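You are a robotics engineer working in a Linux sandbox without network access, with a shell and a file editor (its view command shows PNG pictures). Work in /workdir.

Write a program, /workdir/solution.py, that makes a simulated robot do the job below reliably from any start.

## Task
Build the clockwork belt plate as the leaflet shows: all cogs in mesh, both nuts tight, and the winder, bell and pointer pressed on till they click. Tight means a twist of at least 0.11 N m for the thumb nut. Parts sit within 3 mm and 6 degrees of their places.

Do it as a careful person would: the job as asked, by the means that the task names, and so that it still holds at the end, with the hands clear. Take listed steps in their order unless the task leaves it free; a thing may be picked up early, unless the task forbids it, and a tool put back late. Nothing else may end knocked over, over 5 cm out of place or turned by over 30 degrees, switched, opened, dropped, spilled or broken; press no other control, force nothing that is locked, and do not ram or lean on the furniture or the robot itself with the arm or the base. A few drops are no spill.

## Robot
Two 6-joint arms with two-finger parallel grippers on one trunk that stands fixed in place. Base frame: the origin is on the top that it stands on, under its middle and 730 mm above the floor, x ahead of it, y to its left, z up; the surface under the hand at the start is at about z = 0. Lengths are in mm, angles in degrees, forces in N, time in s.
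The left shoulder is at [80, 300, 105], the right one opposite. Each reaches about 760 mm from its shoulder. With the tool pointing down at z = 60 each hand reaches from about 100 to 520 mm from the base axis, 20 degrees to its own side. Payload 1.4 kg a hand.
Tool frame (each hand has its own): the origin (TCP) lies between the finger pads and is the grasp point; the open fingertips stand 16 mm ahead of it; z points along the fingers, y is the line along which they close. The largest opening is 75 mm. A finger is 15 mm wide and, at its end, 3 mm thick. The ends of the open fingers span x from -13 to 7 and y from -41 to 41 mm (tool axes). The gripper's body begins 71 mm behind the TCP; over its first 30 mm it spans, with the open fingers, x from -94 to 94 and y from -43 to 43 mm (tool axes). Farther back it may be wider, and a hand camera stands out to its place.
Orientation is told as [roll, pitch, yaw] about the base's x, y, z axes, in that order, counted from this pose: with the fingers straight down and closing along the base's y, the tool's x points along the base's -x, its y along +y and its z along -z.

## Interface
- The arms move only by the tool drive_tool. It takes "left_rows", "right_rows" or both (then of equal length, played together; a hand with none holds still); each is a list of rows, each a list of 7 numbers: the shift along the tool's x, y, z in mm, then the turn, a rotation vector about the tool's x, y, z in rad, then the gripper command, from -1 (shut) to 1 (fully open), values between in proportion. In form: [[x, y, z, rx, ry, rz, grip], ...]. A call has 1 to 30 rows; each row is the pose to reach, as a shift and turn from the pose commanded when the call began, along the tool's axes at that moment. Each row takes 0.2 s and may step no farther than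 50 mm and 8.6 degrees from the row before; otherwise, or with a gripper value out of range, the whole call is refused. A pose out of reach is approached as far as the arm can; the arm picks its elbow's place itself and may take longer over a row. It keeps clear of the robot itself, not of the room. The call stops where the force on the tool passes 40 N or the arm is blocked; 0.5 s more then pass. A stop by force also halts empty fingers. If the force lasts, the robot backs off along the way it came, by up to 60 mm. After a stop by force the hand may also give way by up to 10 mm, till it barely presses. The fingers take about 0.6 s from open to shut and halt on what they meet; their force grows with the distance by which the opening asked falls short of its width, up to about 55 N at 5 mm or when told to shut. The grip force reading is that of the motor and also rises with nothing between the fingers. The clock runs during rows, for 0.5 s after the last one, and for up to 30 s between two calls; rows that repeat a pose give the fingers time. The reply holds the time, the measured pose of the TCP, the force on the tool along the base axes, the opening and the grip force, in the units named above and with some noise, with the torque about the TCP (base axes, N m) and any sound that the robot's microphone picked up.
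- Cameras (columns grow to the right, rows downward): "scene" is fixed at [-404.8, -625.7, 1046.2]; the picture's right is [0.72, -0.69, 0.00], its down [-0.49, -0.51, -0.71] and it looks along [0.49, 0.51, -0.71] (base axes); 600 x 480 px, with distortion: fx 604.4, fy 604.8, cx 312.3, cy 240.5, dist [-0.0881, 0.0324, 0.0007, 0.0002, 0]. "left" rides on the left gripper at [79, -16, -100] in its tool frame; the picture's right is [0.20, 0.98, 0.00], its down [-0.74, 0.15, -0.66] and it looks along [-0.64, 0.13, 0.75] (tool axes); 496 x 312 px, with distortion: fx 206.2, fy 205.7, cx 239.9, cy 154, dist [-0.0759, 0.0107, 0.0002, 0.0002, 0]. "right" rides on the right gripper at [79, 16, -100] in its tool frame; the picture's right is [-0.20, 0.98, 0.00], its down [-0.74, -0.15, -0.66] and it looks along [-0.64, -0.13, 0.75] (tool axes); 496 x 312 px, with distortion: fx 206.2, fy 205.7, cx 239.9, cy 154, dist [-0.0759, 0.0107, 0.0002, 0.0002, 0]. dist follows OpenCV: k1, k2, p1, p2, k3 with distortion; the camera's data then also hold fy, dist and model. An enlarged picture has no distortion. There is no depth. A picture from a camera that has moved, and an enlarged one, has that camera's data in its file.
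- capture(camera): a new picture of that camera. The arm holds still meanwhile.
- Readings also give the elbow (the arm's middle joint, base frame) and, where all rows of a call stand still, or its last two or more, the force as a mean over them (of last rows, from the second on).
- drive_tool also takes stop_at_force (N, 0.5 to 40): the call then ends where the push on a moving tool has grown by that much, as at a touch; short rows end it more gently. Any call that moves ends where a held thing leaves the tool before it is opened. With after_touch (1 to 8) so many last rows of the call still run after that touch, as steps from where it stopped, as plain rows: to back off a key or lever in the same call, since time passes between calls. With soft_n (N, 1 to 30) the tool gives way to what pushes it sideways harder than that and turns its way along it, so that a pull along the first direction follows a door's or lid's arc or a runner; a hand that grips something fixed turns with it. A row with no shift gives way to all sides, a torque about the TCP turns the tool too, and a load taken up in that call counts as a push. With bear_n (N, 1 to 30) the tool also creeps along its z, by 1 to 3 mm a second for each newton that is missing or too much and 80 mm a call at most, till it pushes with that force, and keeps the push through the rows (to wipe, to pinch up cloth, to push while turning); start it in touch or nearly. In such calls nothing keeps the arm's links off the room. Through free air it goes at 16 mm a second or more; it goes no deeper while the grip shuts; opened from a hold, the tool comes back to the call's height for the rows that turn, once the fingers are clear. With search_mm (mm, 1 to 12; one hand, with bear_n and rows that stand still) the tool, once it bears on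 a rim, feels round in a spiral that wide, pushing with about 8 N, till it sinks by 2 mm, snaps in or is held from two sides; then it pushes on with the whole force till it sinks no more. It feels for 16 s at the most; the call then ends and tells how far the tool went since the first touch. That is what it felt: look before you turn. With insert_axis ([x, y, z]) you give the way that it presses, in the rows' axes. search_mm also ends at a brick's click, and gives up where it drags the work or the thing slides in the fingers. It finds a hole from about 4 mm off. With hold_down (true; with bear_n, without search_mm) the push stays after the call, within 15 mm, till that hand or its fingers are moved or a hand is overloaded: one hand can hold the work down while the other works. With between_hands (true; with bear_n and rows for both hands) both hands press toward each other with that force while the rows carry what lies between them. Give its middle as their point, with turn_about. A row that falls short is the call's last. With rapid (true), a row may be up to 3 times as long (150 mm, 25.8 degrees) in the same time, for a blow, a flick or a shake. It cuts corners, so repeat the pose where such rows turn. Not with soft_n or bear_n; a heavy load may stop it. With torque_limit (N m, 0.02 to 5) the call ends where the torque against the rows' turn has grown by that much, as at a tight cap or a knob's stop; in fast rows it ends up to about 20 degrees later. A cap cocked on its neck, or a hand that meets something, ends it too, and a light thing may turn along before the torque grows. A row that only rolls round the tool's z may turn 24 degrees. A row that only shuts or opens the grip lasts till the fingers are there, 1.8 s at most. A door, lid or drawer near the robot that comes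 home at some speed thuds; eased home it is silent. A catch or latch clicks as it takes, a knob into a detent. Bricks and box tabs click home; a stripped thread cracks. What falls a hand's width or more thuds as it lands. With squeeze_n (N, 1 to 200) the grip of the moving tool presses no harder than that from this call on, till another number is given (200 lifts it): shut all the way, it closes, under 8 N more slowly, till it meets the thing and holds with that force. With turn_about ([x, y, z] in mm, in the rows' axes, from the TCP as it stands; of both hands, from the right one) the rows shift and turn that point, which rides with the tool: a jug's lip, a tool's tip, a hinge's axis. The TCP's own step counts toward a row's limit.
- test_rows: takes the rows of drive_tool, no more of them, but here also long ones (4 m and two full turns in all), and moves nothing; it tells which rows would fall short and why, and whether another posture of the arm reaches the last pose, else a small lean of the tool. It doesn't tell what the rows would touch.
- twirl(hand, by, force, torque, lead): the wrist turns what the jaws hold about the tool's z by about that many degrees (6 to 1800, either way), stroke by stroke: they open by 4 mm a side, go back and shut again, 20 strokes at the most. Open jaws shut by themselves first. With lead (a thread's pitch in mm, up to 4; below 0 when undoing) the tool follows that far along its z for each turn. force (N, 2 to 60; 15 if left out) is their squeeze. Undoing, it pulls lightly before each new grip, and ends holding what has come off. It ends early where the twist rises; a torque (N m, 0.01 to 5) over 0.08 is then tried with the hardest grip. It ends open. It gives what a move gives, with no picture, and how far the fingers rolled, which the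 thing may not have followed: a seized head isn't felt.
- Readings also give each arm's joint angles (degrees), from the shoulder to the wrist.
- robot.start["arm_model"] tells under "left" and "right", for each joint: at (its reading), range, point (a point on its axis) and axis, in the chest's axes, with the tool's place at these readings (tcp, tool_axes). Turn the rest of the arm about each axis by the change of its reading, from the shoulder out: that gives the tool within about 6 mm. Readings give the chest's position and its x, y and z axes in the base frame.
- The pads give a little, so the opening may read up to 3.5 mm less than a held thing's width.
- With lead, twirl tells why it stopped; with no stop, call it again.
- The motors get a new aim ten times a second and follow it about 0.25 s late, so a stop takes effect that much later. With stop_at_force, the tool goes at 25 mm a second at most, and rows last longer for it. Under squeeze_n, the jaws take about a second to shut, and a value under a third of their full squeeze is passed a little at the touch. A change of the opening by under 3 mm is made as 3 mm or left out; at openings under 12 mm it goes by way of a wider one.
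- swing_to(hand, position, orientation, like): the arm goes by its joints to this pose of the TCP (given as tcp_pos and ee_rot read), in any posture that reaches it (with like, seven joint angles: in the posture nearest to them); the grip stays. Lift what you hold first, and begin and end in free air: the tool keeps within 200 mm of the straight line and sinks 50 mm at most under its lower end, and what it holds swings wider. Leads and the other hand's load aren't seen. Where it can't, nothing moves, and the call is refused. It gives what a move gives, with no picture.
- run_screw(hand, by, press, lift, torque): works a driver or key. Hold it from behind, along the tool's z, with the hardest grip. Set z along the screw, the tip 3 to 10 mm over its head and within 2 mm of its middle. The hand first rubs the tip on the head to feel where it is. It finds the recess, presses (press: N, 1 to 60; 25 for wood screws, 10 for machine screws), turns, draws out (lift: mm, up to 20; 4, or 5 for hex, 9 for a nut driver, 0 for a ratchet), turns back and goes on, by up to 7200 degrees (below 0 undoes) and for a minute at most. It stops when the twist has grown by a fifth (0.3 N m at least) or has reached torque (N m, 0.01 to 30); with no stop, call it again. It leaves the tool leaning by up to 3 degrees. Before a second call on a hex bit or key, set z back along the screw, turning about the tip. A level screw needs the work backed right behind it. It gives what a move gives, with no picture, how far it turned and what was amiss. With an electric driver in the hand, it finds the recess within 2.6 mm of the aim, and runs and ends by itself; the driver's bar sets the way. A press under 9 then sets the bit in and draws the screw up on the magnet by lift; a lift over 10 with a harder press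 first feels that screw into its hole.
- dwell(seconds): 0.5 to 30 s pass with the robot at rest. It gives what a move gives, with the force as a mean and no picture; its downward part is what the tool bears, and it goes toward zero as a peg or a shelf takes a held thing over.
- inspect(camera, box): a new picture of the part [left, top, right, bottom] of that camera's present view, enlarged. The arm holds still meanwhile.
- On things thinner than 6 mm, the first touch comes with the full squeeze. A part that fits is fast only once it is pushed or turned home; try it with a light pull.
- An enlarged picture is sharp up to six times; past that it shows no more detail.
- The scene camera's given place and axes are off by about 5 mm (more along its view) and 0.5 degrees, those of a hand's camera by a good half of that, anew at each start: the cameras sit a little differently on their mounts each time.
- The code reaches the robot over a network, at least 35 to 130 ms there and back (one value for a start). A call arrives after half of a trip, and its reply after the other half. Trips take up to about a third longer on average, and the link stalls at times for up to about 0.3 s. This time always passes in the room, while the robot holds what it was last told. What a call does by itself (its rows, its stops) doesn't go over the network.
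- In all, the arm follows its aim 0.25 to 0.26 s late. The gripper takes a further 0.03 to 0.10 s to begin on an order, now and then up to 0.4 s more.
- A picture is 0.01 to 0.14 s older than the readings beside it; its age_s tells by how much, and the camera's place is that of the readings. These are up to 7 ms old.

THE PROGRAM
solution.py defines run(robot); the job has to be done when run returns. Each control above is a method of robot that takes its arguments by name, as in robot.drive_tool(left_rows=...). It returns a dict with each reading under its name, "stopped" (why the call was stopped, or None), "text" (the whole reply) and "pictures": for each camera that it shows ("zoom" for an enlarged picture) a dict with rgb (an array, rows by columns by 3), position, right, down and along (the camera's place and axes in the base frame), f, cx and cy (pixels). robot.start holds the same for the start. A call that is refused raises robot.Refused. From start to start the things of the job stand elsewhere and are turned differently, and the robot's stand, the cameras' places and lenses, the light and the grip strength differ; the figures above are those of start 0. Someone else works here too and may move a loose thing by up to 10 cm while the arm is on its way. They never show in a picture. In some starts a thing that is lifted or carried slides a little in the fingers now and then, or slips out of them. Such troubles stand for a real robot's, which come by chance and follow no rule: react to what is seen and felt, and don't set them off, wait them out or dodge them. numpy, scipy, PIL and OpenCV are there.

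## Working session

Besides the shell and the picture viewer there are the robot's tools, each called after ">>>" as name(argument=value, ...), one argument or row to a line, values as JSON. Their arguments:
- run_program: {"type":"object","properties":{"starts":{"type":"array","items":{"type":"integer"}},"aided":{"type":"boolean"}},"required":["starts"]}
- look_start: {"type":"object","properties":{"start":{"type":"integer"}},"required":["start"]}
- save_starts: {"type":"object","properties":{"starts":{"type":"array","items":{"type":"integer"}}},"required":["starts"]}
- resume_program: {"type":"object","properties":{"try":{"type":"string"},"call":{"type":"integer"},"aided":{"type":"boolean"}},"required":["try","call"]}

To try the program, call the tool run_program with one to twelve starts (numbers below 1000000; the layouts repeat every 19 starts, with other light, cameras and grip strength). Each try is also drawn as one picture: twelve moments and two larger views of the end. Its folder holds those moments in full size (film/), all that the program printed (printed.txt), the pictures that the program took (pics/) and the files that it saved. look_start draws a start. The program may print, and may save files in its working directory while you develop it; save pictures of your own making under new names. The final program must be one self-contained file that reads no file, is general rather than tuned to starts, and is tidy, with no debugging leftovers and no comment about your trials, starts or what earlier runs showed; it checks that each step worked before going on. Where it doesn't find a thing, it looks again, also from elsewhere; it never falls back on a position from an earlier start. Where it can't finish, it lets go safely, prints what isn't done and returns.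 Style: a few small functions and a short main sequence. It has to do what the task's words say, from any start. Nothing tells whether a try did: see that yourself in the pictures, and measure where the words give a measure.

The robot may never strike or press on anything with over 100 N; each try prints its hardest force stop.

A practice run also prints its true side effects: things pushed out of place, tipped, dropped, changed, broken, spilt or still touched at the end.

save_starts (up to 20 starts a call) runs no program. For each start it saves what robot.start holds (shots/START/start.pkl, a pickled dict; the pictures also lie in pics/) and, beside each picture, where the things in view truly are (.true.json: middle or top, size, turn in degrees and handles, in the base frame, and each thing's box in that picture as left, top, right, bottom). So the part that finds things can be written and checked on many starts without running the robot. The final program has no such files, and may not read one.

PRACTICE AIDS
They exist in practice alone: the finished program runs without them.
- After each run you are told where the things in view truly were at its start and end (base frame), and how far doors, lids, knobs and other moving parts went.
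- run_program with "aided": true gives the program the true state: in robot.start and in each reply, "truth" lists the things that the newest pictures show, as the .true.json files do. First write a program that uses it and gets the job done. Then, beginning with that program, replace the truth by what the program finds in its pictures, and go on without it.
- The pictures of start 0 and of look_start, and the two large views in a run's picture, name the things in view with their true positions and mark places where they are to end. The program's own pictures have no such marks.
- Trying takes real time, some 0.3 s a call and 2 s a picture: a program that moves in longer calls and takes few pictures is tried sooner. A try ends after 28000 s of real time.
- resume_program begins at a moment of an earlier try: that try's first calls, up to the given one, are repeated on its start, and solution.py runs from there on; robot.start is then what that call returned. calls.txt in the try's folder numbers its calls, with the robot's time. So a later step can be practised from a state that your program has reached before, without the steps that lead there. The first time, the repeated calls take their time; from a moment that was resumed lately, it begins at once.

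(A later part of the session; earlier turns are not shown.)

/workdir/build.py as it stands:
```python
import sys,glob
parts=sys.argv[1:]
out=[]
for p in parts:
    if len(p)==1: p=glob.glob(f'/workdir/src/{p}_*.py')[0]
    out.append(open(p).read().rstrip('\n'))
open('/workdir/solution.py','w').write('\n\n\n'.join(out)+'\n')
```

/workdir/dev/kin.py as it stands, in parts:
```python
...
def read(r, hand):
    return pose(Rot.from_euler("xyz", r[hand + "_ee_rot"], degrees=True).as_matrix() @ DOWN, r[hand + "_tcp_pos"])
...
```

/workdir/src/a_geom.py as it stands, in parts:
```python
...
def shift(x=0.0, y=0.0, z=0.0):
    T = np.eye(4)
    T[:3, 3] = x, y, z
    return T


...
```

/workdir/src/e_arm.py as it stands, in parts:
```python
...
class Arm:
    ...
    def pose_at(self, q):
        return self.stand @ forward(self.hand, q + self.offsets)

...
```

```bash
cd /workdir && cat src/g_bench.py src/h_plan.py
```

```text
# ---------------------------------------------------------------- the bench

ROBOT_COLUMNS = [(0, 0, 55, 900), (60, 300, 50, 170), (60, -300, 50, 170)]  # x, y, radius, top
SEARCH_AREA = np.array([-290, -400]), np.array([235, 400])  # round the plate


class Bench:
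    """The arms, the plate and the parts, as far as they are known."""

    def __init__(self, robot):
        self.robot, self.parts, self.plate = robot, leaflet(), None
        self.arms = [Arm(robot, hand) for hand in SIDE]

    def landmarks(self):
        """The plate's shape with the parts that are on it; of a cog only the hub, as it may turn."""
        shape = plate_shape()
        for part in self.parts:
            if part.fitted:
                edges = part.shape.edges
                edges = edges[norm(edges[:, :2], axis=1) < 8.1] if part.kind == "cog" else edges
                shape += Shape([edges], solids(part)).placed(inv(self.plate) @ part.pose)
        return shape

    def columns(self, without):
        """Upright cylinders (x, y, radius, top) round everything but one part."""
        rows = [(*apply(self.plate, np.array([x, y, 0]))[:2], radius, top) for x, y, radius, top in FIXTURES]
        bodies = plate_shape().placed(self.plate).bodies
        for part in self.parts:
            if part is not without and part.pose is not None:
                bodies += Shape([], solids(part)).placed(part.pose).bodies
        for frame, r0, r1, height, _ in bodies:
            middle, level, radius = apply(frame, height / 2 * Z), abs(frame[2, 2]), max(r0, r1)
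            slant = math.sqrt(max(0, 1 - level ** 2))
            rows.append((*middle[:2], radius + slant * height / 2, middle[2] + level * height / 2 + slant * radius))
        return np.array(rows + ROBOT_COLUMNS)


def solids(part):
    """A part's bodies, those of a cog with their teeth."""
    teeth = 5.2 * (part.kind == "cog")
    return [(frame, r0 + teeth * (not smooth), r1 + teeth * (not smooth), height, smooth)
            for frame, r0, r1, height, smooth in part.shape.bodies]


def survey(bench):
    """Finds the plate and the loose parts with the scene camera, the arms swung aside."""
    for arm in bench.arms:
        arm.park()
    camera = camera_pose(bench.robot.start["pictures"]["scene"])
    shape = bench.landmarks()
    if bench.plate is None:
        view = photograph(bench.robot, "scene", camera, corners([160, -440, 0], [460, 440, 60]), 3)
        guesses = [shift(*spot) for spot in grid([220, -330], [400, 330], 95)]
        seen, _ = find_plate(view, shape, guesses, 50, range(-12, 13, 2), [10, 10, 10, 0.5, 0.5, 3])
        bench.plate = shift(*seen[:2, 3]) @ turn(Z, heading(seen))
    area = apply(bench.plate, corners([*SEARCH_AREA[0], 0], [*SEARCH_AREA[1], 40]))
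    view = photograph(bench.robot, "scene", camera, area, 5)
    seen, share = find_plate(view, shape, [bench.plate], 30, [-2, 0, 2], [10, 10, 10, 0.5, 0.5, 3])
    if share > SURE - 0.1:
        view.pose = bench.plate @ inv(seen) @ view.pose
    cover(view, shape, bench.plate)
    loose = [part for part in bench.parts if not part.fitted]
    for part in loose:
        part.pose = None
    search(bench, view, loose, [apply(bench.plate, spot) for spot in grid(*SEARCH_AREA, 90)], 48)


def search(bench, view, parts, spots, reach):
    """Looks for the parts in a view, those with most edges first, and notes where they are."""
    for part in sorted(parts, key=lambda part: -len(part.shape.edges)):
        pose, share = find_part(view, part, bench.plate, spots, reach, [3, 3, 1, 3, 3, 10])
        twin = next((other for other in parts if other is not part and other.pose is None
                     and other.kind == "cog" == part.kind and other.radius == part.radius), None)
        if share > SURE and twin:
            twin_pose, twin_share = find_part(view, twin, bench.plate, [centre(part, pose)], 14, [3, 3, 1, 3, 3, 10])
            if twin_share > share:
                twin.pose = twin_pose
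                cover(view, twin.shape, twin_pose)
                pose, share = find_part(view, part, bench.plate, spots, reach, [3, 3, 1, 3, 3, 10])
        if share > SURE and part.pose is None:
            part.pose = pose
            cover(view, part.shape, pose)


def sight_plate(bench, arm, reach=6, doubt=(3, 3, 3, 0.5, 0.5, 0.7), held=None):
    """The plate's pose as the arm's camera sees it, or None."""
    shape = bench.landmarks()
    view = arm.look(apply(bench.plate, shape.edges[:, :3]), 0.33)
    if held:
        load = Shape([], solids(held)).placed(inv(view.pose) @ held.pose)
        view.screens.append(lambda points: load.hides(points, np.zeros(3)))
    pose, share = find_plate(view, shape, [bench.plate], reach, range(-6, 7, 2) if reach > 15 else [0], doubt)
    return pose if share > SURE - 0.1 else None


def sight_fingers(arm):
    shape = finger_outline(arm.width)
    view = arm.look(apply(arm.pose, shape.edges[:, :3]), 0.18)
    view.screens.clear()
    (_, pose), = match_poses(view, facing(view, apply(arm.pose, FINGERTIP)), 9, shape, [arm.pose], 0.4)
    pose = refine(view, shape, pose, [4, 4, 4, 0.2, 0.2, 0.2], (1.6, 1, 0.6, 0.4, 0.3))
    if agreement(view, shape, pose).mean() > SURE:
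        arm.finger_sightings.append(apply(inv(view.pose) @ pose, FINGERTIP))


def calibrate(bench, arm):
    """Looks at the plate and at the fingers from several postures, to learn the arm's errors."""
    offset = (bench.plate[:3, 3] + [15, 0, 0] - arm_base(arm.hand)) * [1, 1, 0]
    bearing = math.degrees(math.atan2(offset[1], offset[0]))
    spot = shift(*arm_base(arm.hand)[:2], CRUISE - 10) @ turn(Z, bearing) @ shift(min(norm(offset), 430))
    arm.opening = 56.0
    for x, y, yaw, lean in (-30, 0, 0, 8), (0, -20, 50, 5), (0, 20, -50, 5), (10, 0, 15, 30), (-60, 0, -15, 0):
        q = arm.raised(spot @ shift(x, y) @ turn(Y, -lean) @ turn(Z, yaw) @ DOWN, 0)
        arm.move([q]) if arm.plate_sightings else arm.travel(q)
        seen = sight_plate(bench, arm, 20 if arm.plate_sightings else 50, [10, 10, 10, 4, 4, 4])
        if seen is not None:
            arm.plate_sightings.append((arm.q, bench.plate @ inv(seen) @ arm.pose @ arm.mount))
        if len(arm.finger_sightings) < 3:
            sight_fingers(arm)
        arm.fit_errors()
    if len(arm.plate_sightings) < 3:
        raise Trouble(f"the {arm.hand} camera does not find the plate")


def take_over(bench, arm):
    """Clears the bench for this arm."""
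    for other in bench.arms:
        if other is not arm:
            other.park()
    if not arm.plate_sightings:
        calibrate(bench, arm)
# ---------------------------------------------------------------- planning

@functools.cache
def hand_points(opening):
    """Points on the fingers, the gripper's body and the camera, in the tool's frame."""
    points = []
    for z in 16, 12, 8, 4, 0, -5, -11, -16, -22, -30, -40, -55, -70:
        back, thickness = finger_at(z)
        points += [(x, side * (opening / 2 + y), z) for x in np.linspace(back, 7, 3 + int((7 - back) / (7 - z / 5)))
                   for y in (0, thickness) for side in (1, -1)]
    points += itertools.product((-94, -50, -10, 30), (-45, 0, 45), (-71, -110, -170))
    points += itertools.product((64, 94), (-30, 0, 30), (-86, -114))
    return np.array(points, float)


def clearance(bench, columns, pose, opening):
    """The room that the hand has to spare at this pose, at most 6 mm; below 0 it may touch something."""
    local = hand_points(opening)
    points, lever = apply(pose, local), norm(local[:, [0, 2]] - [0, 16], axis=1)
    floor = points[:, 2] - 0.3 - 0.035 * lever
    if (floor < ground(bench.plate, points)).any():
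        return -1.0
    near = columns[norm(columns[:, :2] - pose[:2, 3], axis=1) < 200 + columns[:, 2]]
    gaps = norm(points[:, None, :2] - near[:, :2], axis=2) - near[:, 2] - 1.5 - 0.03 * lever[:, None]
    return np.where(floor[:, None] > near[:, 3], 6, gaps).min(initial=6)


def effort(bench, arm, columns, pose, rise, opening):
    """How awkward it is to come down to this pose from that much higher; infinite if it can't be done."""
    q = arm.joints_for(pose)
    room = min(slack(q), slack(arm.joints_for(shift(z=rise) @ pose)))
    spare = clearance(bench, columns, pose, opening) if room > 3 else -1
    if spare < 0:
        return math.inf
    return 0.04 * abs(q[5]) + 0.05 * abs(q[4] - 90) + max(0, 8 - room) + 1.5 * (6 - spare)


def grasps(bench, part):
    """Ways to hold a part that lies loose, as (cost, the tool's pose)."""
    yaws, leans, pad = range(0, 360, 15), (0, 8, 16, 24, 32, -8, -16), 0
    if part.kind == "winder":
        yaws, leans, pad = (0, 180), [s * lean for lean in (62, 66, 70, 90, 102) for s in (1, -1)], -4
    elif part.kind == "bar":
        yaws = 90, 270
    for yaw, lean in itertools.product(yaws, leans):
        pose = (part.pose @ shift(z=part.grip_height + 3.8) @ turn(Z, yaw) @ turn(Y, -lean) @ DOWN
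                @ shift(-pad, 0, -11))
        tips = apply(pose, np.array([(-5, 0, 16), (7, 0, 16)]))
        if part.kind == "winder":
            rise = ground(bench.plate, tips).max() + 0.8 - tips[:, 2].min()
        else:
            rise = part.grip_height - apply(inv(part.pose), tips)[:, 2].min()
        if pose[2, 2] < -0.7:
            yield 0.2 * abs(lean) * (part.kind != "winder"), shift(z=rise) @ pose


def home(part, yaw):
    """A part's pose on the plate."""
    x, y, _ = PINS[part.pin]
    return shift(x, BAR_MIDDLE if part.kind == "bar" else y, part.seat) @ turn(Z, yaw)


def home_yaws(part):
    return {"bar": [0], "pointer": [-90], "winder": [0, 180]}.get(part.kind, range(0, 360, 15))


def drop(part):
    """How far a part goes down its pin."""
    return PINS[part.pin][2] - part.seat


def cheapest(bench, arm, part, grip, targets, rise, columns):
    """Of the target poses for a part held like this, the easiest, with its effort."""
    costs = [effort(bench, arm, columns, target @ inv(grip), rise, part.width + 7) for target in targets]
    return min(costs), targets[int(np.argmin(costs))]


def plan(bench, arm, part, targets, rise, upright=False):
    """The easiest way for an arm to take a part to one of the targets: (cost, grasp, target)."""
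    columns, best = bench.columns(part), (math.inf, None, None)
    options = [(cost + effort(bench, arm, columns, grasp, 22, part.width + 14), grasp)
               for cost, grasp in grasps(bench, part) if not upright or tilt(inv(part.pose) @ grasp) > 179]
    for cost, grasp in sorted(options, key=lambda option: option[0])[:40]:
        if cost < best[0]:
            more, target = cheapest(bench, arm, part, inv(grasp) @ part.pose, targets, rise, columns)
            if cost + more < best[0]:
                best = cost + more, grasp, target
    return best


def plan_fitting(bench, arm, part):
    targets = [bench.plate @ home(part, yaw) for yaw in home_yaws(part)]
    return plan(bench, arm, part, targets, drop(part) + 17, upright=part.kind == "nut")


def plan_relay(bench, part):
    """An arm and a free spot on the board to which it can bring a part, so that one of the arms can fit it."""
    columns, posture = bench.columns(part), ON_ITS_SIDE if part.kind == "winder" else np.eye(4)
    spots = [apply(bench.plate, spot) + BOARD_TOP * Z for spot in grid([-85, -330], [130, 330], 30)]
    spots = [spot for spot in spots
             if (norm(columns[:, :2] - spot[:2], axis=1) - columns[:, 2]).min() > part.radius + 14
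             and (ground(bench.plate, spot + circle(part.radius + 12, 0)[:, :3]) == BOARD_TOP).all()]
    yaws = range(0, 360, 15)
    best = math.inf, None, None
    for spot in sorted(spots, key=lambda spot: norm((spot - [270, 0, 0]) * [1, 0.5, 0]))[:30]:
        targets = [shift(*spot) @ turn(Z, yaw) @ posture for yaw in yaws]
        onward = [min(plan_fitting(bench, arm, replace(part, pose=target))[0] for arm in bench.arms)
                  for target in (targets if part.period == 360 else targets[:1])]
        if min(onward) < math.inf:
            good = [target for target, cost in zip(targets, itertools.cycle(onward)) if cost < min(onward) + 4]
            for arm in bench.arms:
                cost = plan(bench, arm, part, good, 22)[0] + min(onward)
                best = min(best, (cost, arm, good), key=lambda option: option[0])
        if best[0] < 16:
            break
    if best[1] is None:
        raise Trouble(f"no way to bring the {part.name} within reach")
    return best[1:]
```

```bash
cd /workdir && cat src/i_skill.py dev/log.py dev/m1.py dev/lib.py
```

```text
# ---------------------------------------------------------------- picking and putting

def outline_points(part, pose, margin=4.0):
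    points = part.shape.edges[:, :3]
    return apply(pose, (points[::5, None] + corners([-margin] * 3, [margin] * 3) * 0.6).reshape(-1, 3))


def sight_loose(bench, arm, part):
    """Looks closely at a loose part and notes its pose; False if it isn't there."""
    view = arm.look(outline_points(part, part.pose, 20), 0.3)
    pose, share = find_part(view, part, bench.plate, [centre(part, part.pose)], 22, [3, 3, 2, 2, 2, 10])
    if share < SURE or abs(pose[2, 3] - grounded(view, part, bench.plate, pose)[2, 3]) > 6:
        return False
    if part.kind != "winder" and tilt(pose) < 5:
        pose = shift(*pose[:3, 3]) @ turn(Z, heading(pose))
    part.pose = pose
    return True


def sight_held(arm, part, grip):
    """The part's pose in the tool's frame, seen anew."""
    expected = arm.pose @ grip
    view = arm.look(outline_points(part, expected), 0.3 if part.kind == "bar" else max(0.12, part.radius / 120))
    pose, share = find_held(view, part, expected, pitch_axis=arm.pose[:3, 1])
    if share < SURE:
        raise Trouble(f"the {part.name} is not seen in the hand")
    part.pose = pose
    return inv(arm.pose) @ pose


def pick(bench, arm, part, planner):
    """Takes a loose part the way the planner finds best; gives its pose in the tool's frame."""
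    take_over(bench, arm)
    arm.opening = 75.0
    for _ in range(3):
        grasp = planner()[1]
        if grasp is None:
            raise Trouble(f"no way to take the {part.name}")
        hover = arm.raised(grasp, grasp[2, 3] + 35)
        if abs(hover - arm.q).max() < 8:
            break
        arm.travel(hover)
        if not sight_loose(bench, arm, part):
            part.pose = None
            raise Trouble(f"the {part.name} is not where it was")
    arm.opening = part.width + 14
    arm.approach(grasp, rise=20, tolerance=1.2, tries=3)
    grip = inv(arm.pose) @ part.pose
    arm.set_opening(0)
    if abs(arm.width + 1.5 - part.width) > 3.5:
        raise Trouble(f"the fingers missed the {part.name}")
    arm.lift(20)
    grip[1, 3] = 0
    return sight_held(arm, part, grip)


def let_go(arm, part, height=25):
    arm.set_opening(part.width + 7)
    arm.lift(height)


def relay(bench, part):
    """Puts a part down where it is easier to take."""
    arm, targets = plan_relay(bench, part)
    grip = pick(bench, arm, part, lambda: plan(bench, arm, part, targets, 22))
    cost, target = cheapest(bench, arm, part, grip, targets, 22, bench.columns(part))
    goal = target @ inv(grip)
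    arm.travel(arm.joints_for(shift(z=20) @ goal))
    arm.slide(shift(z=-2.5) @ goal)
    let_go(arm, part)
    part.pose = target


# ---------------------------------------------------------------- fitting

def meshing_yaw(bench, part, yaw):
    """The yaw close to this one at which a cog's teeth fall between those of the cogs on the plate."""
    wishes = []
    for teeth, other_name, other_teeth in MESHES.get(part.name, ()):
        other = next(p for p in bench.parts if p.name == other_name)
        local = inv(bench.plate) @ other.pose
        wishes.append((teeth, partner_yaw(local[:2, 3], heading(local), other_teeth, PINS[part.pin][:2], teeth)))
    if part.name == "gold double cog":  # leaves room for the cog that goes between it and the copper one
        local, middle = inv(bench.plate) @ bench.parts[2].pose, PINS["back middle"][:2]
        between = partner_yaw(local[:2, 3], heading(local), 20, middle, 16)
        wishes.append((10, partner_yaw(middle, between, 16, PINS[part.pin][:2], 10)))
    if not wishes:
        return yaw
    teeth = wishes[0][0]
    return yaw + np.angle(sum(np.exp(1j * math.radians(teeth * (wish - yaw))) for _, wish in wishes), deg=True) / teeth


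MESHES = {"copper double cog": [(12, "large gold cog", 24)],
          "middle silver cog": [(16, "copper double cog", 20), (16, "gold double cog", 10)],
          "single copper cog": [(20, "gold double cog", 16)],
          "small silver cog": [(12, "single copper cog", 20)]}


def partner_yaw(place, yaw, teeth, partner_place, partner_teeth):
    x, y = np.subtract(partner_place, place)
    bearing = math.degrees(math.atan2(y, x))
    return bearing + 180 + (teeth * (bearing - yaw) - 180) / partner_teeth


def sunk_to(arm, grip, pose):
    """How far the held part still is over this pose."""
    return (arm.pose @ grip)[2, 3] - pose[2, 3]


def thread_on(bench, arm, part, grip):
    """Carries a held part over its pin and starts it on it; gives its home pose as the arm sees it, and the grip."""
    targets = [bench.plate @ home(part, yaw) for yaw in home_yaws(part)]
    cost, target = cheapest(bench, arm, part, grip, targets, drop(part) + 17, bench.columns(part))
    yaw = meshing_yaw(bench, part, heading(inv(bench.plate) @ target))
    goal = bench.plate @ home(part, yaw) @ inv(grip)
    arm.travel(arm.joints_for(shift(z=drop(part) + 17) @ goal))
    arm.approach(shift(z=drop(part) + 8) @ goal, 10, tries=1)
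    for attempt in range(5):
        before, grip = grip, sight_held(arm, part, grip)
        plate = sight_plate(bench, arm, held=part)
        if plate is None:
            raise Trouble("the plate is not seen")
        yaw = meshing_yaw(bench, part, yaw + heading(inv(before) @ grip) * (part.kind == "cog"))
        target = plate @ home(part, yaw)
        holes = [apply(grip, y * Y) for y in ((-76, 76) if part.kind == "bar" else (0,))]
        arm.approach(shift(z=drop(part) + 3) @ target @ inv(grip), 12, holes, 0.6, 6)
        print("  aim", apply(arm.pose, np.array(holes)) - apply(target @ inv(grip), np.array(holes)) - drop(part) * Z)
        arm.slide(shift(z=drop(part) - 6) @ target @ inv(grip), speed=3)
        print("  depth", drop(part) - sunk_to(arm, grip, target), (arm.pose @ grip - target)[:2, 3])
        if sunk_to(arm, grip, target) < drop(part) - (0.8 if part.kind in ("nut", "pointer", "bell", "winder") else 3):
            return target, grip
        arm.lift(13)
    raise Trouble(f"the {part.name} does not go on its pin")


def seat(arm, part, target, grip):
    """Lowers a part to its seat; a cog that lands on teeth is lifted and turned a little."""
    pitch = 360 / MESHES[part.name][0][0] if part.name in MESHES else 0
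    for step in 0, 0.2, -0.2, 0.4, -0.4, 0.1, -0.1, 0.3, -0.3, 0.5:
        turned = target @ turn(Z, step * pitch)
        if step:
            arm.slide(shift(z=8.5) @ arm.pose_at(arm.goal) @ shift() if False else shift(z=8.5) @ last @ inv(grip), rest=0)
            arm.slide(shift(z=8.5) @ turned @ inv(grip), rest=0)
        arm.slide(shift(z=-1.5) @ turned @ inv(grip), speed=4)
        last = turned
        print("  seat", step, sunk_to(arm, grip, target), arm.reply[arm.hand + "_force"])
        if sunk_to(arm, grip, target) < 3 or not pitch:
            return turned
    raise Trouble(f"the {part.name} does not mesh")


def check_fitted(bench, arm, part, expected):
    """Looks whether a part sits at its place, and notes its pose; gives its height over its seat."""
    part.pose, part.fitted = bench.plate @ home(part, heading(expected)), True
    view = arm.look(outline_points(part, expected, 8), 0.3 if part.kind == "bar" else 0.22)
    pose, share = find_held(view, part, expected, (1, 1, 3, 1, 1, 15))
    print("  check %.2f" % share, None if pose is None else to_vector(inv(expected) @ pose))
    if share > SURE:
        part.pose = bench.plate @ home(part, heading(inv(bench.plate) @ pose))


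def fit(bench, part):
    plans = [(plan_fitting(bench, arm, part)[0], arm) for arm in bench.arms]
    print(part.name, part.pose[:3, 3], [round(p[0], 1) for p in plans])
    if min(p[0] for p in plans) > 25:
        relay(bench, part)
        plans = [(plan_fitting(bench, arm, part)[0], arm) for arm in bench.arms]
    arm = min(plans, key=lambda option: option[0] + 4 * (option[1].goal[0] < -130))[1]
    grip = pick(bench, arm, part, lambda: plan_fitting(bench, arm, part))
    target, grip = thread_on(bench, arm, part, grip)
    target = seat(arm, part, target, grip)
    let_go(arm, part, drop(part) + 10)
    check_fitted(bench, arm, part, target)
# ---- development logging
import pickle, os
np.set_printoptions(precision=2,suppress=True,linewidth=200)
_N=[0]; _T0=time.time()
def _shot(view,shape,pose,tag,size=420):
    u=projected(view,shape,pose)[1] if pose is not None else np.zeros((0,2))
    im=view.rgb[:,:,::-1].copy(); k=2 if im.shape[1]<700 else 1
    im=cv2.resize(im,None,fx=k,fy=k,interpolation=cv2.INTER_CUBIC)
    for p in (u+.5)*k-.5: cv2.circle(im,tuple(int(x) for x in np.round(p*16)),14,(255,255,0),-1,cv2.LINE_AA,4)
    _N[0]+=1; name=f'v{_N[0]:03d}_{tag}'.replace(' ','_'); cv2.imwrite(name+'.jpg',im); return name
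def _keep(name,view,**k):
    pickle.dump(dict(png=cv2.imencode('.png',view.rgb)[1],pose=view.pose,focal=view.focal,centre=view.centre,
        screens=[getattr(s,'keywords',None) for s in view.screens],**k),open(name+'.pkl','wb'))
_fh=find_held
def find_held(view,part,expected,*a,**k):
    pose,share=_fh(view,part,expected,*a,**k); n=_shot(view,part.shape,pose,'held '+part.name); _keep(n,view,expected=expected,found=pose,name=part.name)
    print('   ',n,'%.2f'%share,None if pose is None else np.r_[pose[:3,3]-expected[:3,3],to_vector(inv(expected)@pose)[3:]]); return pose,share
_fp=find_plate
def find_plate(view,shape,guesses,reach,*a,**k):
    pose,share=_fp(view,shape,guesses,reach,*a,**k)
    if reach<=15:
        n=_shot(view,shape,pose,'plate'); print('   ',n,'%.2f'%share,to_vector(pose),len(projected(view,shape,pose)[0]))
    return pose,share
_fq=find_part
def find_part(view,part,plate,spots,reach,*a,**k):
    pose,share=_fq(view,part,plate,spots,reach,*a,**k)
    if reach>15:
        n='scene '+part.name
        if view.focal<2000 and view.eye[2]<500: n=_shot(view,part.shape,pose,'loose '+part.name); _keep(n,view,spots=spots,plate=plate,found=pose,name=part.name)
        print('   ',n,'%.2f'%share,None if pose is None else (pose[:3,3],round(tilt(pose),1)))
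    return pose,share
_se=search
def search(bench,view,*a,**k):
    if view.eye[2]>500 and not os.path.exists('mosaic.pkl'): _keep('mosaic',view,plate=bench.plate)
    return _se(bench,view,*a,**k)
_cal=calibrate
def calibrate(bench,arm):
    _cal(bench,arm); print('    errors',arm.hand,arm.errors,[apply(arm.mount,t)-FINGERTIP for t in arm.finger_sightings])
class Counted:
    def __init__(s,robot,n=0): s.r,s.n,s.start,s.Refused=robot,n,robot.start,robot.Refused
    def __getattr__(s,name):
        f=getattr(s.r,name)
        def call(**k):
            r=f(**k); s.n+=1
            extra=[l for l in r['text'].split('\n') if not l.startswith(('left','right','time:','chest'))]
            if name not in('inspect','capture') and (extra or r.get('stopped')): print('    !',s.n,name,r.get('stopped'),extra)
            return r
        return call
def save_state(bench,i):
    r=bench.robot; bench.robot=None
    for a in bench.arms: a.robot=None
    st=dict(plate=bench.plate,parts=[(p.pose,p.fitted) for p in bench.parts],arms=[dict(a.__dict__) for a in bench.arms],n=r.n,i=i,start=r.start,extra={k:v for k,v in bench.__dict__.items() if k not in('robot','parts','arms','plate')})
    pickle.dump(st,open(f'state{i:02d}.pkl','wb')); bench.robot=r
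    for a in bench.arms: a.robot=r
    print(f'== step {i} {bench.parts[i].name if i<15 else ""}: call {r.n}, {time.time()-_T0:.0f} s')
def load_state(robot,path):
    st=pickle.load(open(path,'rb')); r=Counted(robot,st['n']); r.start=st['start']
    b=Bench.__new__(Bench); b.robot,b.parts,b.plate,b.arms=r,leaflet(),st['plate'],[]; b.__dict__.update(st['extra'])
    for p,(T,f) in zip(b.parts,st['parts']): p.pose,p.fitted=T,f
    for d in st['arms']:
        a=Arm.__new__(Arm); a.__dict__.update(d); a.robot=r; b.arms.append(a)
    return b,st['i']
def run(robot):
    bench=Bench(Counted(robot)); survey(bench)
    for i,part in enumerate(bench.parts[:10]):
        save_state(bench,i); fit(bench,part)
    save_state(bench,10)
import glob,pickle,sys,time,json
def load(letters):
    g={}
    for p in letters:
        for f in glob.glob(f'/workdir/src/{p}_*.py'): exec(compile(open(f).read(),f,'exec'),g)
    return g
globals().update({k:v for k,v in load('abcdefghijk').items() if not k.startswith('__')})
np.set_printoptions(precision=2,suppress=True,linewidth=200)
def picview(p,pose=None): return View(np.maximum(p['rgb'],1),camera_pose(p) if pose is None else pose,p['f'],np.array([p['cx'],p['cy']]))
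def overlay(v,items,size=400,margin=15,box=None):
    U=[projected(v,s,T)[1] for s,T in items]; A=np.vstack(U+[v.pixels(T[:3,3])[None] for s,T in items])
    c=(A.min(0)+A.max(0))/2; h=np.ptp(A,axis=0).max()/2+margin; k=size/2/h
    M=np.array([[k,0,size/2-k*c[0]],[0,k,size/2-k*c[1]]])
    im=cv2.warpAffine(v.rgb[:,:,::-1].copy(),M,(size,size),flags=cv2.INTER_CUBIC)
    for u,col in zip(U,itertools.cycle([(255,255,0),(255,0,255),(0,255,0)])):
        for p in u@M[:,:2].T+M[:,2]: cv2.circle(im,tuple(int(x) for x in np.round(p*16)),14,col,-1,cv2.LINE_AA,4)
    return im
def sheet(ims,cols,name='/workdir/view/a.png'):
    ims=list(ims)
    while len(ims)%cols: ims.append(0*ims[0])
    cv2.imwrite(name,np.vstack([np.hstack(ims[i:i+cols]) for i in range(0,len(ims),cols)]))
def label(im,t):
    cv2.putText(im,t,(3,14),0,.45,(0,0,0),3); cv2.putText(im,t,(3,14),0,.45,(255,255,255),1); return im
def bundle(views,poses,make,par,free,doubt,reaches=(1.2,.8,.5,.4,.4,.4),sig=1.):
    par=dict(par); g0=list(poses); poses=list(poses); ch=np.zeros((len(poses),6))
    for reach in reaches:
        Js,rs,Ws,wins=[],[],[],[]
        sh=make(**par)
        alts=[make(**{**par,f:par[f]+1e-3}) for f in free]
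        for i,(v,T) in enumerate(zip(views,poses)):
            P,u,n=projected(v,sh,T); gr=v.grain(T[:3,3]); win=max(1.5,reach/gr)
            o,s=v.edges(u,n,round(win)); J=np.zeros((len(P),len(free)+6*len(poses)))
            for k,a in enumerate(alts):
                u2=projected(v,a,T)[1]; j=norm(u[:,None]-u2[None],axis=2).argmin(1); d=((u2[j]-u)*n).sum(1)/1e-3
                J[:,k]=np.where(abs(d)<30/gr,d,0)
            ac=np.column_stack([((v.pixels(P+.01*a)-u)*n).sum(1)/.01 for a in(X,Y,Z)])
            S=np.hstack([ac,np.radians(np.cross(P-T[:3,3],ac))]); J[:,len(free)+6*i:][:,:6]=S
            Js.append(J); rs.append(o+S@ch[i]); Ws.append(np.minimum(s/.5,1)**2*4); wins.append(0*o+win)
        J=np.vstack(Js); r,W,win=map(np.concatenate,(rs,Ws,wins)); x=np.r_[np.zeros(len(free)),ch.ravel()]
        pr=np.diag(1/np.square(np.r_[[sig]*len(free),np.tile(doubt,len(poses))]))
        for it in range(5):
            w=W/(1+((r-J@x)/(.5*win))**2)**2; x=np.linalg.solve(J.T*w@J+pr,J.T*w@r)
        for k,f in enumerate(free): par[f]+=x[k]
        ch=x[len(free):].reshape(-1,6); poses=[at(turn(c[3:],1)@G,G[:3,3]+c[:3]) for c,G in zip(ch,g0)]
    print({k:round(float(v),2) for k,v in par.items()},'rms %.2f'%np.sqrt((w*(r-J@x)**2).sum()/w.sum()),[round(float(agreement(v,make(**par),T).mean()),2) for v,T in zip(views,poses)])
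    return par,poses
```

>>> run_program(
  starts=[9],
)

```text
start 9: the program crashed; ended at 75 s after 54 calls; force stops 0; side effects: none; picture: runs/012_start9/film.png
truly, at the start (base frame, mm): belt plate middle [317.0, 150.0, 36.0], turned -90.0 degrees; large gold cog middle [345.0, -25.0, 18.0], turned 36.0 degrees; copper double cog middle [233.0, -39.0, 22.0], turned 47.0 degrees; middle silver cog middle [256.0, 341.0, 17.0], turned -35.0 degrees; gold double cog middle [345.0, 315.0, 22.0], turned 92.0 degrees; single copper cog middle [292.0, 454.0, 18.0], turned 45.0 degrees; small silver cog middle [375.0, -157.0, 18.0], turned 167.0 degrees; cream collar middle [424.0, 297.0, 14.0], turned -90.0 degrees; bridge bar middle [455.0, 150.0, 22.0], turned -90.0 degrees; black pillar middle [512.0, 399.0, 23.0], turned 172.0 degrees; black pillar middle [434.0, 40.0, 23.0], turned 2.0 degrees; thumb nut middle [502.0, 274.0, 16.0], turned 45.0 degrees; thumb nut middle [237.0, -155.0, 16.0], turned -1.0 degrees; butterfly winder middle [474.0, -101.0, 14.0], turned -143.0 degrees; silver bell middle [365.0, 474.0, 18.0], turned 1.0 degrees; red pointer middle [495.0, 72.0, 16.0], turned 103.0 degrees
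truly, at the end (base frame, mm): belt plate middle [317.0, 150.0, 36.0], turned -90.0 degrees; large gold cog middle [345.0, -25.0, 18.0], turned 36.0 degrees; copper double cog middle [233.0, -39.0, 22.0], turned 47.0 degrees; middle silver cog middle [256.0, 341.0, 17.0], turned -35.0 degrees; gold double cog middle [345.0, 315.0, 22.0], turned 92.0 degrees; single copper cog middle [292.0, 454.0, 18.0], turned 45.0 degrees; small silver cog middle [375.0, -157.0, 18.0], turned 167.0 degrees; cream collar middle [424.0, 297.0, 14.0], turned -90.0 degrees; bridge bar middle [455.0, 150.0, 22.0], turned -90.0 degrees; black pillar middle [434.0, 40.0, 23.0], turned 2.0 degrees; thumb nut middle [502.0, 274.0, 16.0], turned 45.0 degrees; thumb nut middle [237.0, -155.0, 16.0], turned -1.0 degrees; butterfly winder middle [474.0, -101.0, 14.0], turned -143.0 degrees; silver bell middle [365.0, 474.0, 18.0], turned 1.0 degrees; red pointer middle [495.0, 72.0, 16.0], turned 103.0 degrees; green project board middle [370.0, 150.0, 10.0], turned -90.0 degrees
ay([451.45, 155.35,  19.05]), 0.4)
    scene small silver cog 0.87 (array([ 373.83, -152.52,    8.81]), 1.1)
    scene silver bell 0.70 (array([358.6 , 478.1 ,   9.33]), 0.8)
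    scene thumb nut 0.91 (array([ 235.97, -151.26,    8.66]), 0.2)
    scene thumb nut 0.86 (array([497.72, 280.04,   8.92]), 0.3)
    scene red pointer 0.80 (array([494.45,  71.13,   9.04]), 0.7)
    scene cream collar 0.95 (array([419.36, 302.35,   8.95]), 0.5)
    scene black pillar 0.91 (array([506.72, 405.22,   8.67]), 0.4)
    scene black pillar 0.90 (array([431.5 ,  45.39,   8.72]), 0.1)
== step 0 cream collar: call 29, 68 s
cream collar [419.36 302.35   8.95] [np.float64(1.3), inf]
    v003_plate 0.82 [324.14 134.43   4.78  -3.06  -2.45   0.61] 855
    v004_plate 0.75 [317.23 153.56  -0.49  -0.43  -0.2    0.37] 841
    v005_plate 0.84 [316.6  153.65   0.26   0.01  -0.17   0.92] 938
    v006_plate 0.76 [316.19 153.71   1.39  -0.3   -0.07   0.6 ] 955
    v007_plate 0.80 [316.25 153.8    0.09   0.03  -0.2    0.5 ] 837
    errors left [-0.01 -0.19  1.    3.16  1.46 -0.3  12.04  1.99 -0.19 -0.52 -3.8  -2.7  -0.14  0.    0.02] [array([ 0.05, -0.02, -0.12]), array([-0.14,  0.04,  0.17]), array([ 0.03, -0.  , -0.06])]
Traceback (most recent call last):
  File "solution.py", line 1273, in run
    save_state(bench,i); fit(bench,part)
                         ~~~^^^^^^^^^^^^
  File "solution.py", line 1199, in fit
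    grip = pick(bench, arm, part, lambda: plan_fitting(bench, arm, part))
  File "solution.py", line 1073, in pick
    if not sight_loose(bench, arm, part):
           ~~~~~~~~~~~^^^^^^^^^^^^^^^^^^
  File "solution.py", line 1041, in sight_loose
    pose, share = find_part(view, part, bench.plate, [centre(part, part.pose)], 22, [3, 3, 2, 2, 2, 10])
                  ~~~~~~~~~^^^^^^^^^^^^^^^^^^^^^^^^^^^^^^^^^^^^^^^^^^^^^^^^^^^^^^^^^^^^^^^^^^^^^^^^^^^^^
  File "solution.py", line 1234, in find_part
    if view.focal<2000 and view.eye[2]<500: n=_shot(view,part.shape,pose,'loose '+part.name); _keep(n,view,spots=spots,plate=plate,found=pose,name=part.name)
                                                                                              ~~~~~^^^^^^^^^^^^^^^^^^^^^^^^^^^^^^^^^^^^^^^^^^^^^^^^^^^^^^^^^^
TypeError: _keep() got multiple values for argument 'name'
```

```bash
cd /workdir && sed -i "s/def _keep(name,view,\*\*k):/def _keep(_name,view,**k):/; s/open(name+'.pkl','wb')/open(_name+'.pkl','wb')/" dev/log.py && python3 - <<'E'
s=open('/workdir/dev/log.py').read()
s=s.replace("_N=[0]; _T0=time.time()","""_N=[0]; _T0=time.time(); _print=print
def print(*a,**k):
    with open('log.txt','a') as f: _print(*a,file=f)""")
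open('/workdir/dev/log.py','w').write(s)
s=open('/workdir/src/i_skill.py').read()
s=s.replace("shift(z=8.5) @ arm.pose_at(arm.goal) @ shift() if False else ","")
open('/workdir/src/i_skill.py','w').write(s)
E
python3 build.py a b c d e f g h i dev/log.py dev/m1.py
```

```text
(no output)
```

>>> run_program(
  starts=[9],
)

```text
start 9: the program crashed; ended at 84 s after 61 calls; force stops 0; side effects: cw collar is still touched; picture: runs/013_start9/film.png
truly, at the start (base frame, mm): belt plate middle [317.0, 150.0, 36.0], turned -90.0 degrees; large gold cog middle [345.0, -25.0, 18.0], turned 36.0 degrees; copper double cog middle [233.0, -39.0, 22.0], turned 47.0 degrees; middle silver cog middle [256.0, 341.0, 17.0], turned -35.0 degrees; gold double cog middle [345.0, 315.0, 22.0], turned 92.0 degrees; single copper cog middle [292.0, 454.0, 18.0], turned 45.0 degrees; small silver cog middle [375.0, -157.0, 18.0], turned 167.0 degrees; cream collar middle [424.0, 297.0, 14.0], turned -90.0 degrees; bridge bar middle [455.0, 150.0, 22.0], turned -90.0 degrees; black pillar middle [512.0, 399.0, 23.0], turned 172.0 degrees; black pillar middle [434.0, 40.0, 23.0], turned 2.0 degrees; thumb nut middle [502.0, 274.0, 16.0], turned 45.0 degrees; thumb nut middle [237.0, -155.0, 16.0], turned -1.0 degrees; butterfly winder middle [474.0, -101.0, 14.0], turned -143.0 degrees; silver bell middle [365.0, 474.0, 18.0], turned 1.0 degrees; red pointer middle [495.0, 72.0, 16.0], turned 103.0 degrees
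truly, at the end (base frame, mm): belt plate middle [317.0, 150.0, 36.0], turned -90.0 degrees; large gold cog middle [345.0, -25.0, 18.0], turned 36.0 degrees; copper double cog middle [233.0, -39.0, 22.0], turned 47.0 degrees; middle silver cog middle [256.0, 341.0, 17.0], turned -35.0 degrees; gold double cog middle [345.0, 315.0, 22.0], turned 92.0 degrees; single copper cog middle [292.0, 454.0, 18.0], turned 45.0 degrees; small silver cog middle [375.0, -157.0, 18.0], turned 167.0 degrees; cream collar middle [352.0, 154.0, 63.0], turned -107.0 degrees; bridge bar middle [455.0, 150.0, 22.0], turned -90.0 degrees; black pillar middle [512.0, 399.0, 23.0], turned 172.0 degrees; black pillar middle [434.0, 40.0, 23.0], turned 2.0 degrees; thumb nut middle [502.0, 274.0, 16.0], turned 45.0 degrees; thumb nut middle [237.0, -155.0, 16.0], turned -1.0 degrees; butterfly winder middle [474.0, -101.0, 14.0], turned -143.0 degrees; silver bell middle [365.0, 474.0, 18.0], turned 1.0 degrees; red pointer middle [495.0, 72.0, 16.0], turned 103.0 degrees
Traceback (most recent call last):
  File "solution.py", line 1275, in run
    save_state(bench,i); fit(bench,part)
                         ~~~^^^^^^^^^^^^
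  File "solution.py", line 1200, in fit
    target, grip = thread_on(bench, arm, part, grip)
                   ~~~~~~~~~^^^^^^^^^^^^^^^^^^^^^^^^
  File "solution.py", line 1149, in thread_on
    before, grip = grip, sight_held(arm, part, grip)
                         ~~~~~~~~~~^^^^^^^^^^^^^^^^^
  File "solution.py", line 1056, in sight_held
    raise Trouble(f"the {part.name} is not seen in the hand")
<run_path>.Trouble: the cream collar is not seen in the hand
```

```bash
cd /workdir/runs/013_start9 && tail -n 12 log.txt; ls; cat /workdir/tools_m.py; python3 /workdir/tools_m.py /workdir/view/a.png 3 v007*.jpg v008*.jpg v009*.jpg v010*.jpg
```

```text
    scene black pillar 0.90 (array([431.51,  45.4 ,   8.71]), 0.1)
== step 0 cream collar: call 29, 66 s
cream collar [419.37 302.35   8.95] [np.float64(1.3), inf]
    v003_plate 0.81 [324.35 134.03   5.03  -3.11  -2.56   0.56] 861
    v004_plate 0.75 [317.12 153.78  -0.92  -0.34  -0.04   0.51] 862
    v005_plate 0.84 [316.47 154.15   0.3    0.11  -0.1    0.8 ] 938
    v006_plate 0.76 [316.03 153.76   1.36  -0.36  -0.04   0.5 ] 956
    v007_plate 0.81 [315.57 154.16  -0.22   0.09  -0.14   0.6 ] 861
    errors left [-0.14 -0.23  1.02  3.15  1.45 -0.47 11.82  1.34 -0.18 -0.55 -3.76 -2.68 -0.13  0.02  0.  ] [array([ 0.03, -0.  , -0.14]), array([-0.15,  0.06,  0.18]), array([ 0.01,  0.02, -0.07])]
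    v008_loose_cream_collar 0.98 (array([416.81, 303.54,   8.55]), 0.8)
    v009_held_cream_collar 0.93 [ 1.02  0.08 -0.23  0.57 -0.08  2.83]
    v010_held_cream_collar 0.00 None
calls.txt
film
film.png
log.txt
mosaic.pkl
pics
printed.txt
solution.py
state00.pkl
v001_plate.jpg
v002_plate.jpg
v003_plate.jpg
v004_plate.jpg
v005_plate.jpg
v006_plate.jpg
v007_plate.jpg
v008_loose_cream_collar.jpg
v008_loose_cream_collar.pkl
v009_held_cream_collar.jpg
v009_held_cream_collar.pkl
v010_held_cream_collar.jpg
v010_held_cream_collar.pkl
import sys, cv2, glob, numpy as np
# montage: out cols files...
out=sys.argv[1]; n=int(sys.argv[2]); fs=sys.argv[3:]
a=[cv2.imread(f) for f in fs]
h=max(i.shape[0] for i in a); w=max(i.shape[1] for i in a)
b=[]
for f,i in zip(fs,a):
    c=np.zeros((h,w,3),np.uint8); c[:i.shape[0],:i.shape[1]]=i
    cv2.putText(c,f.split('/')[-1][:-4],(3,14),0,0.5,(0,255,255),1); b.append(c)
while len(b)%n: b.append(b[0]*0)
cv2.imwrite(out,np.vstack([np.hstack(b[i:i+n]) for i in range(0,len(b),n)]))
```

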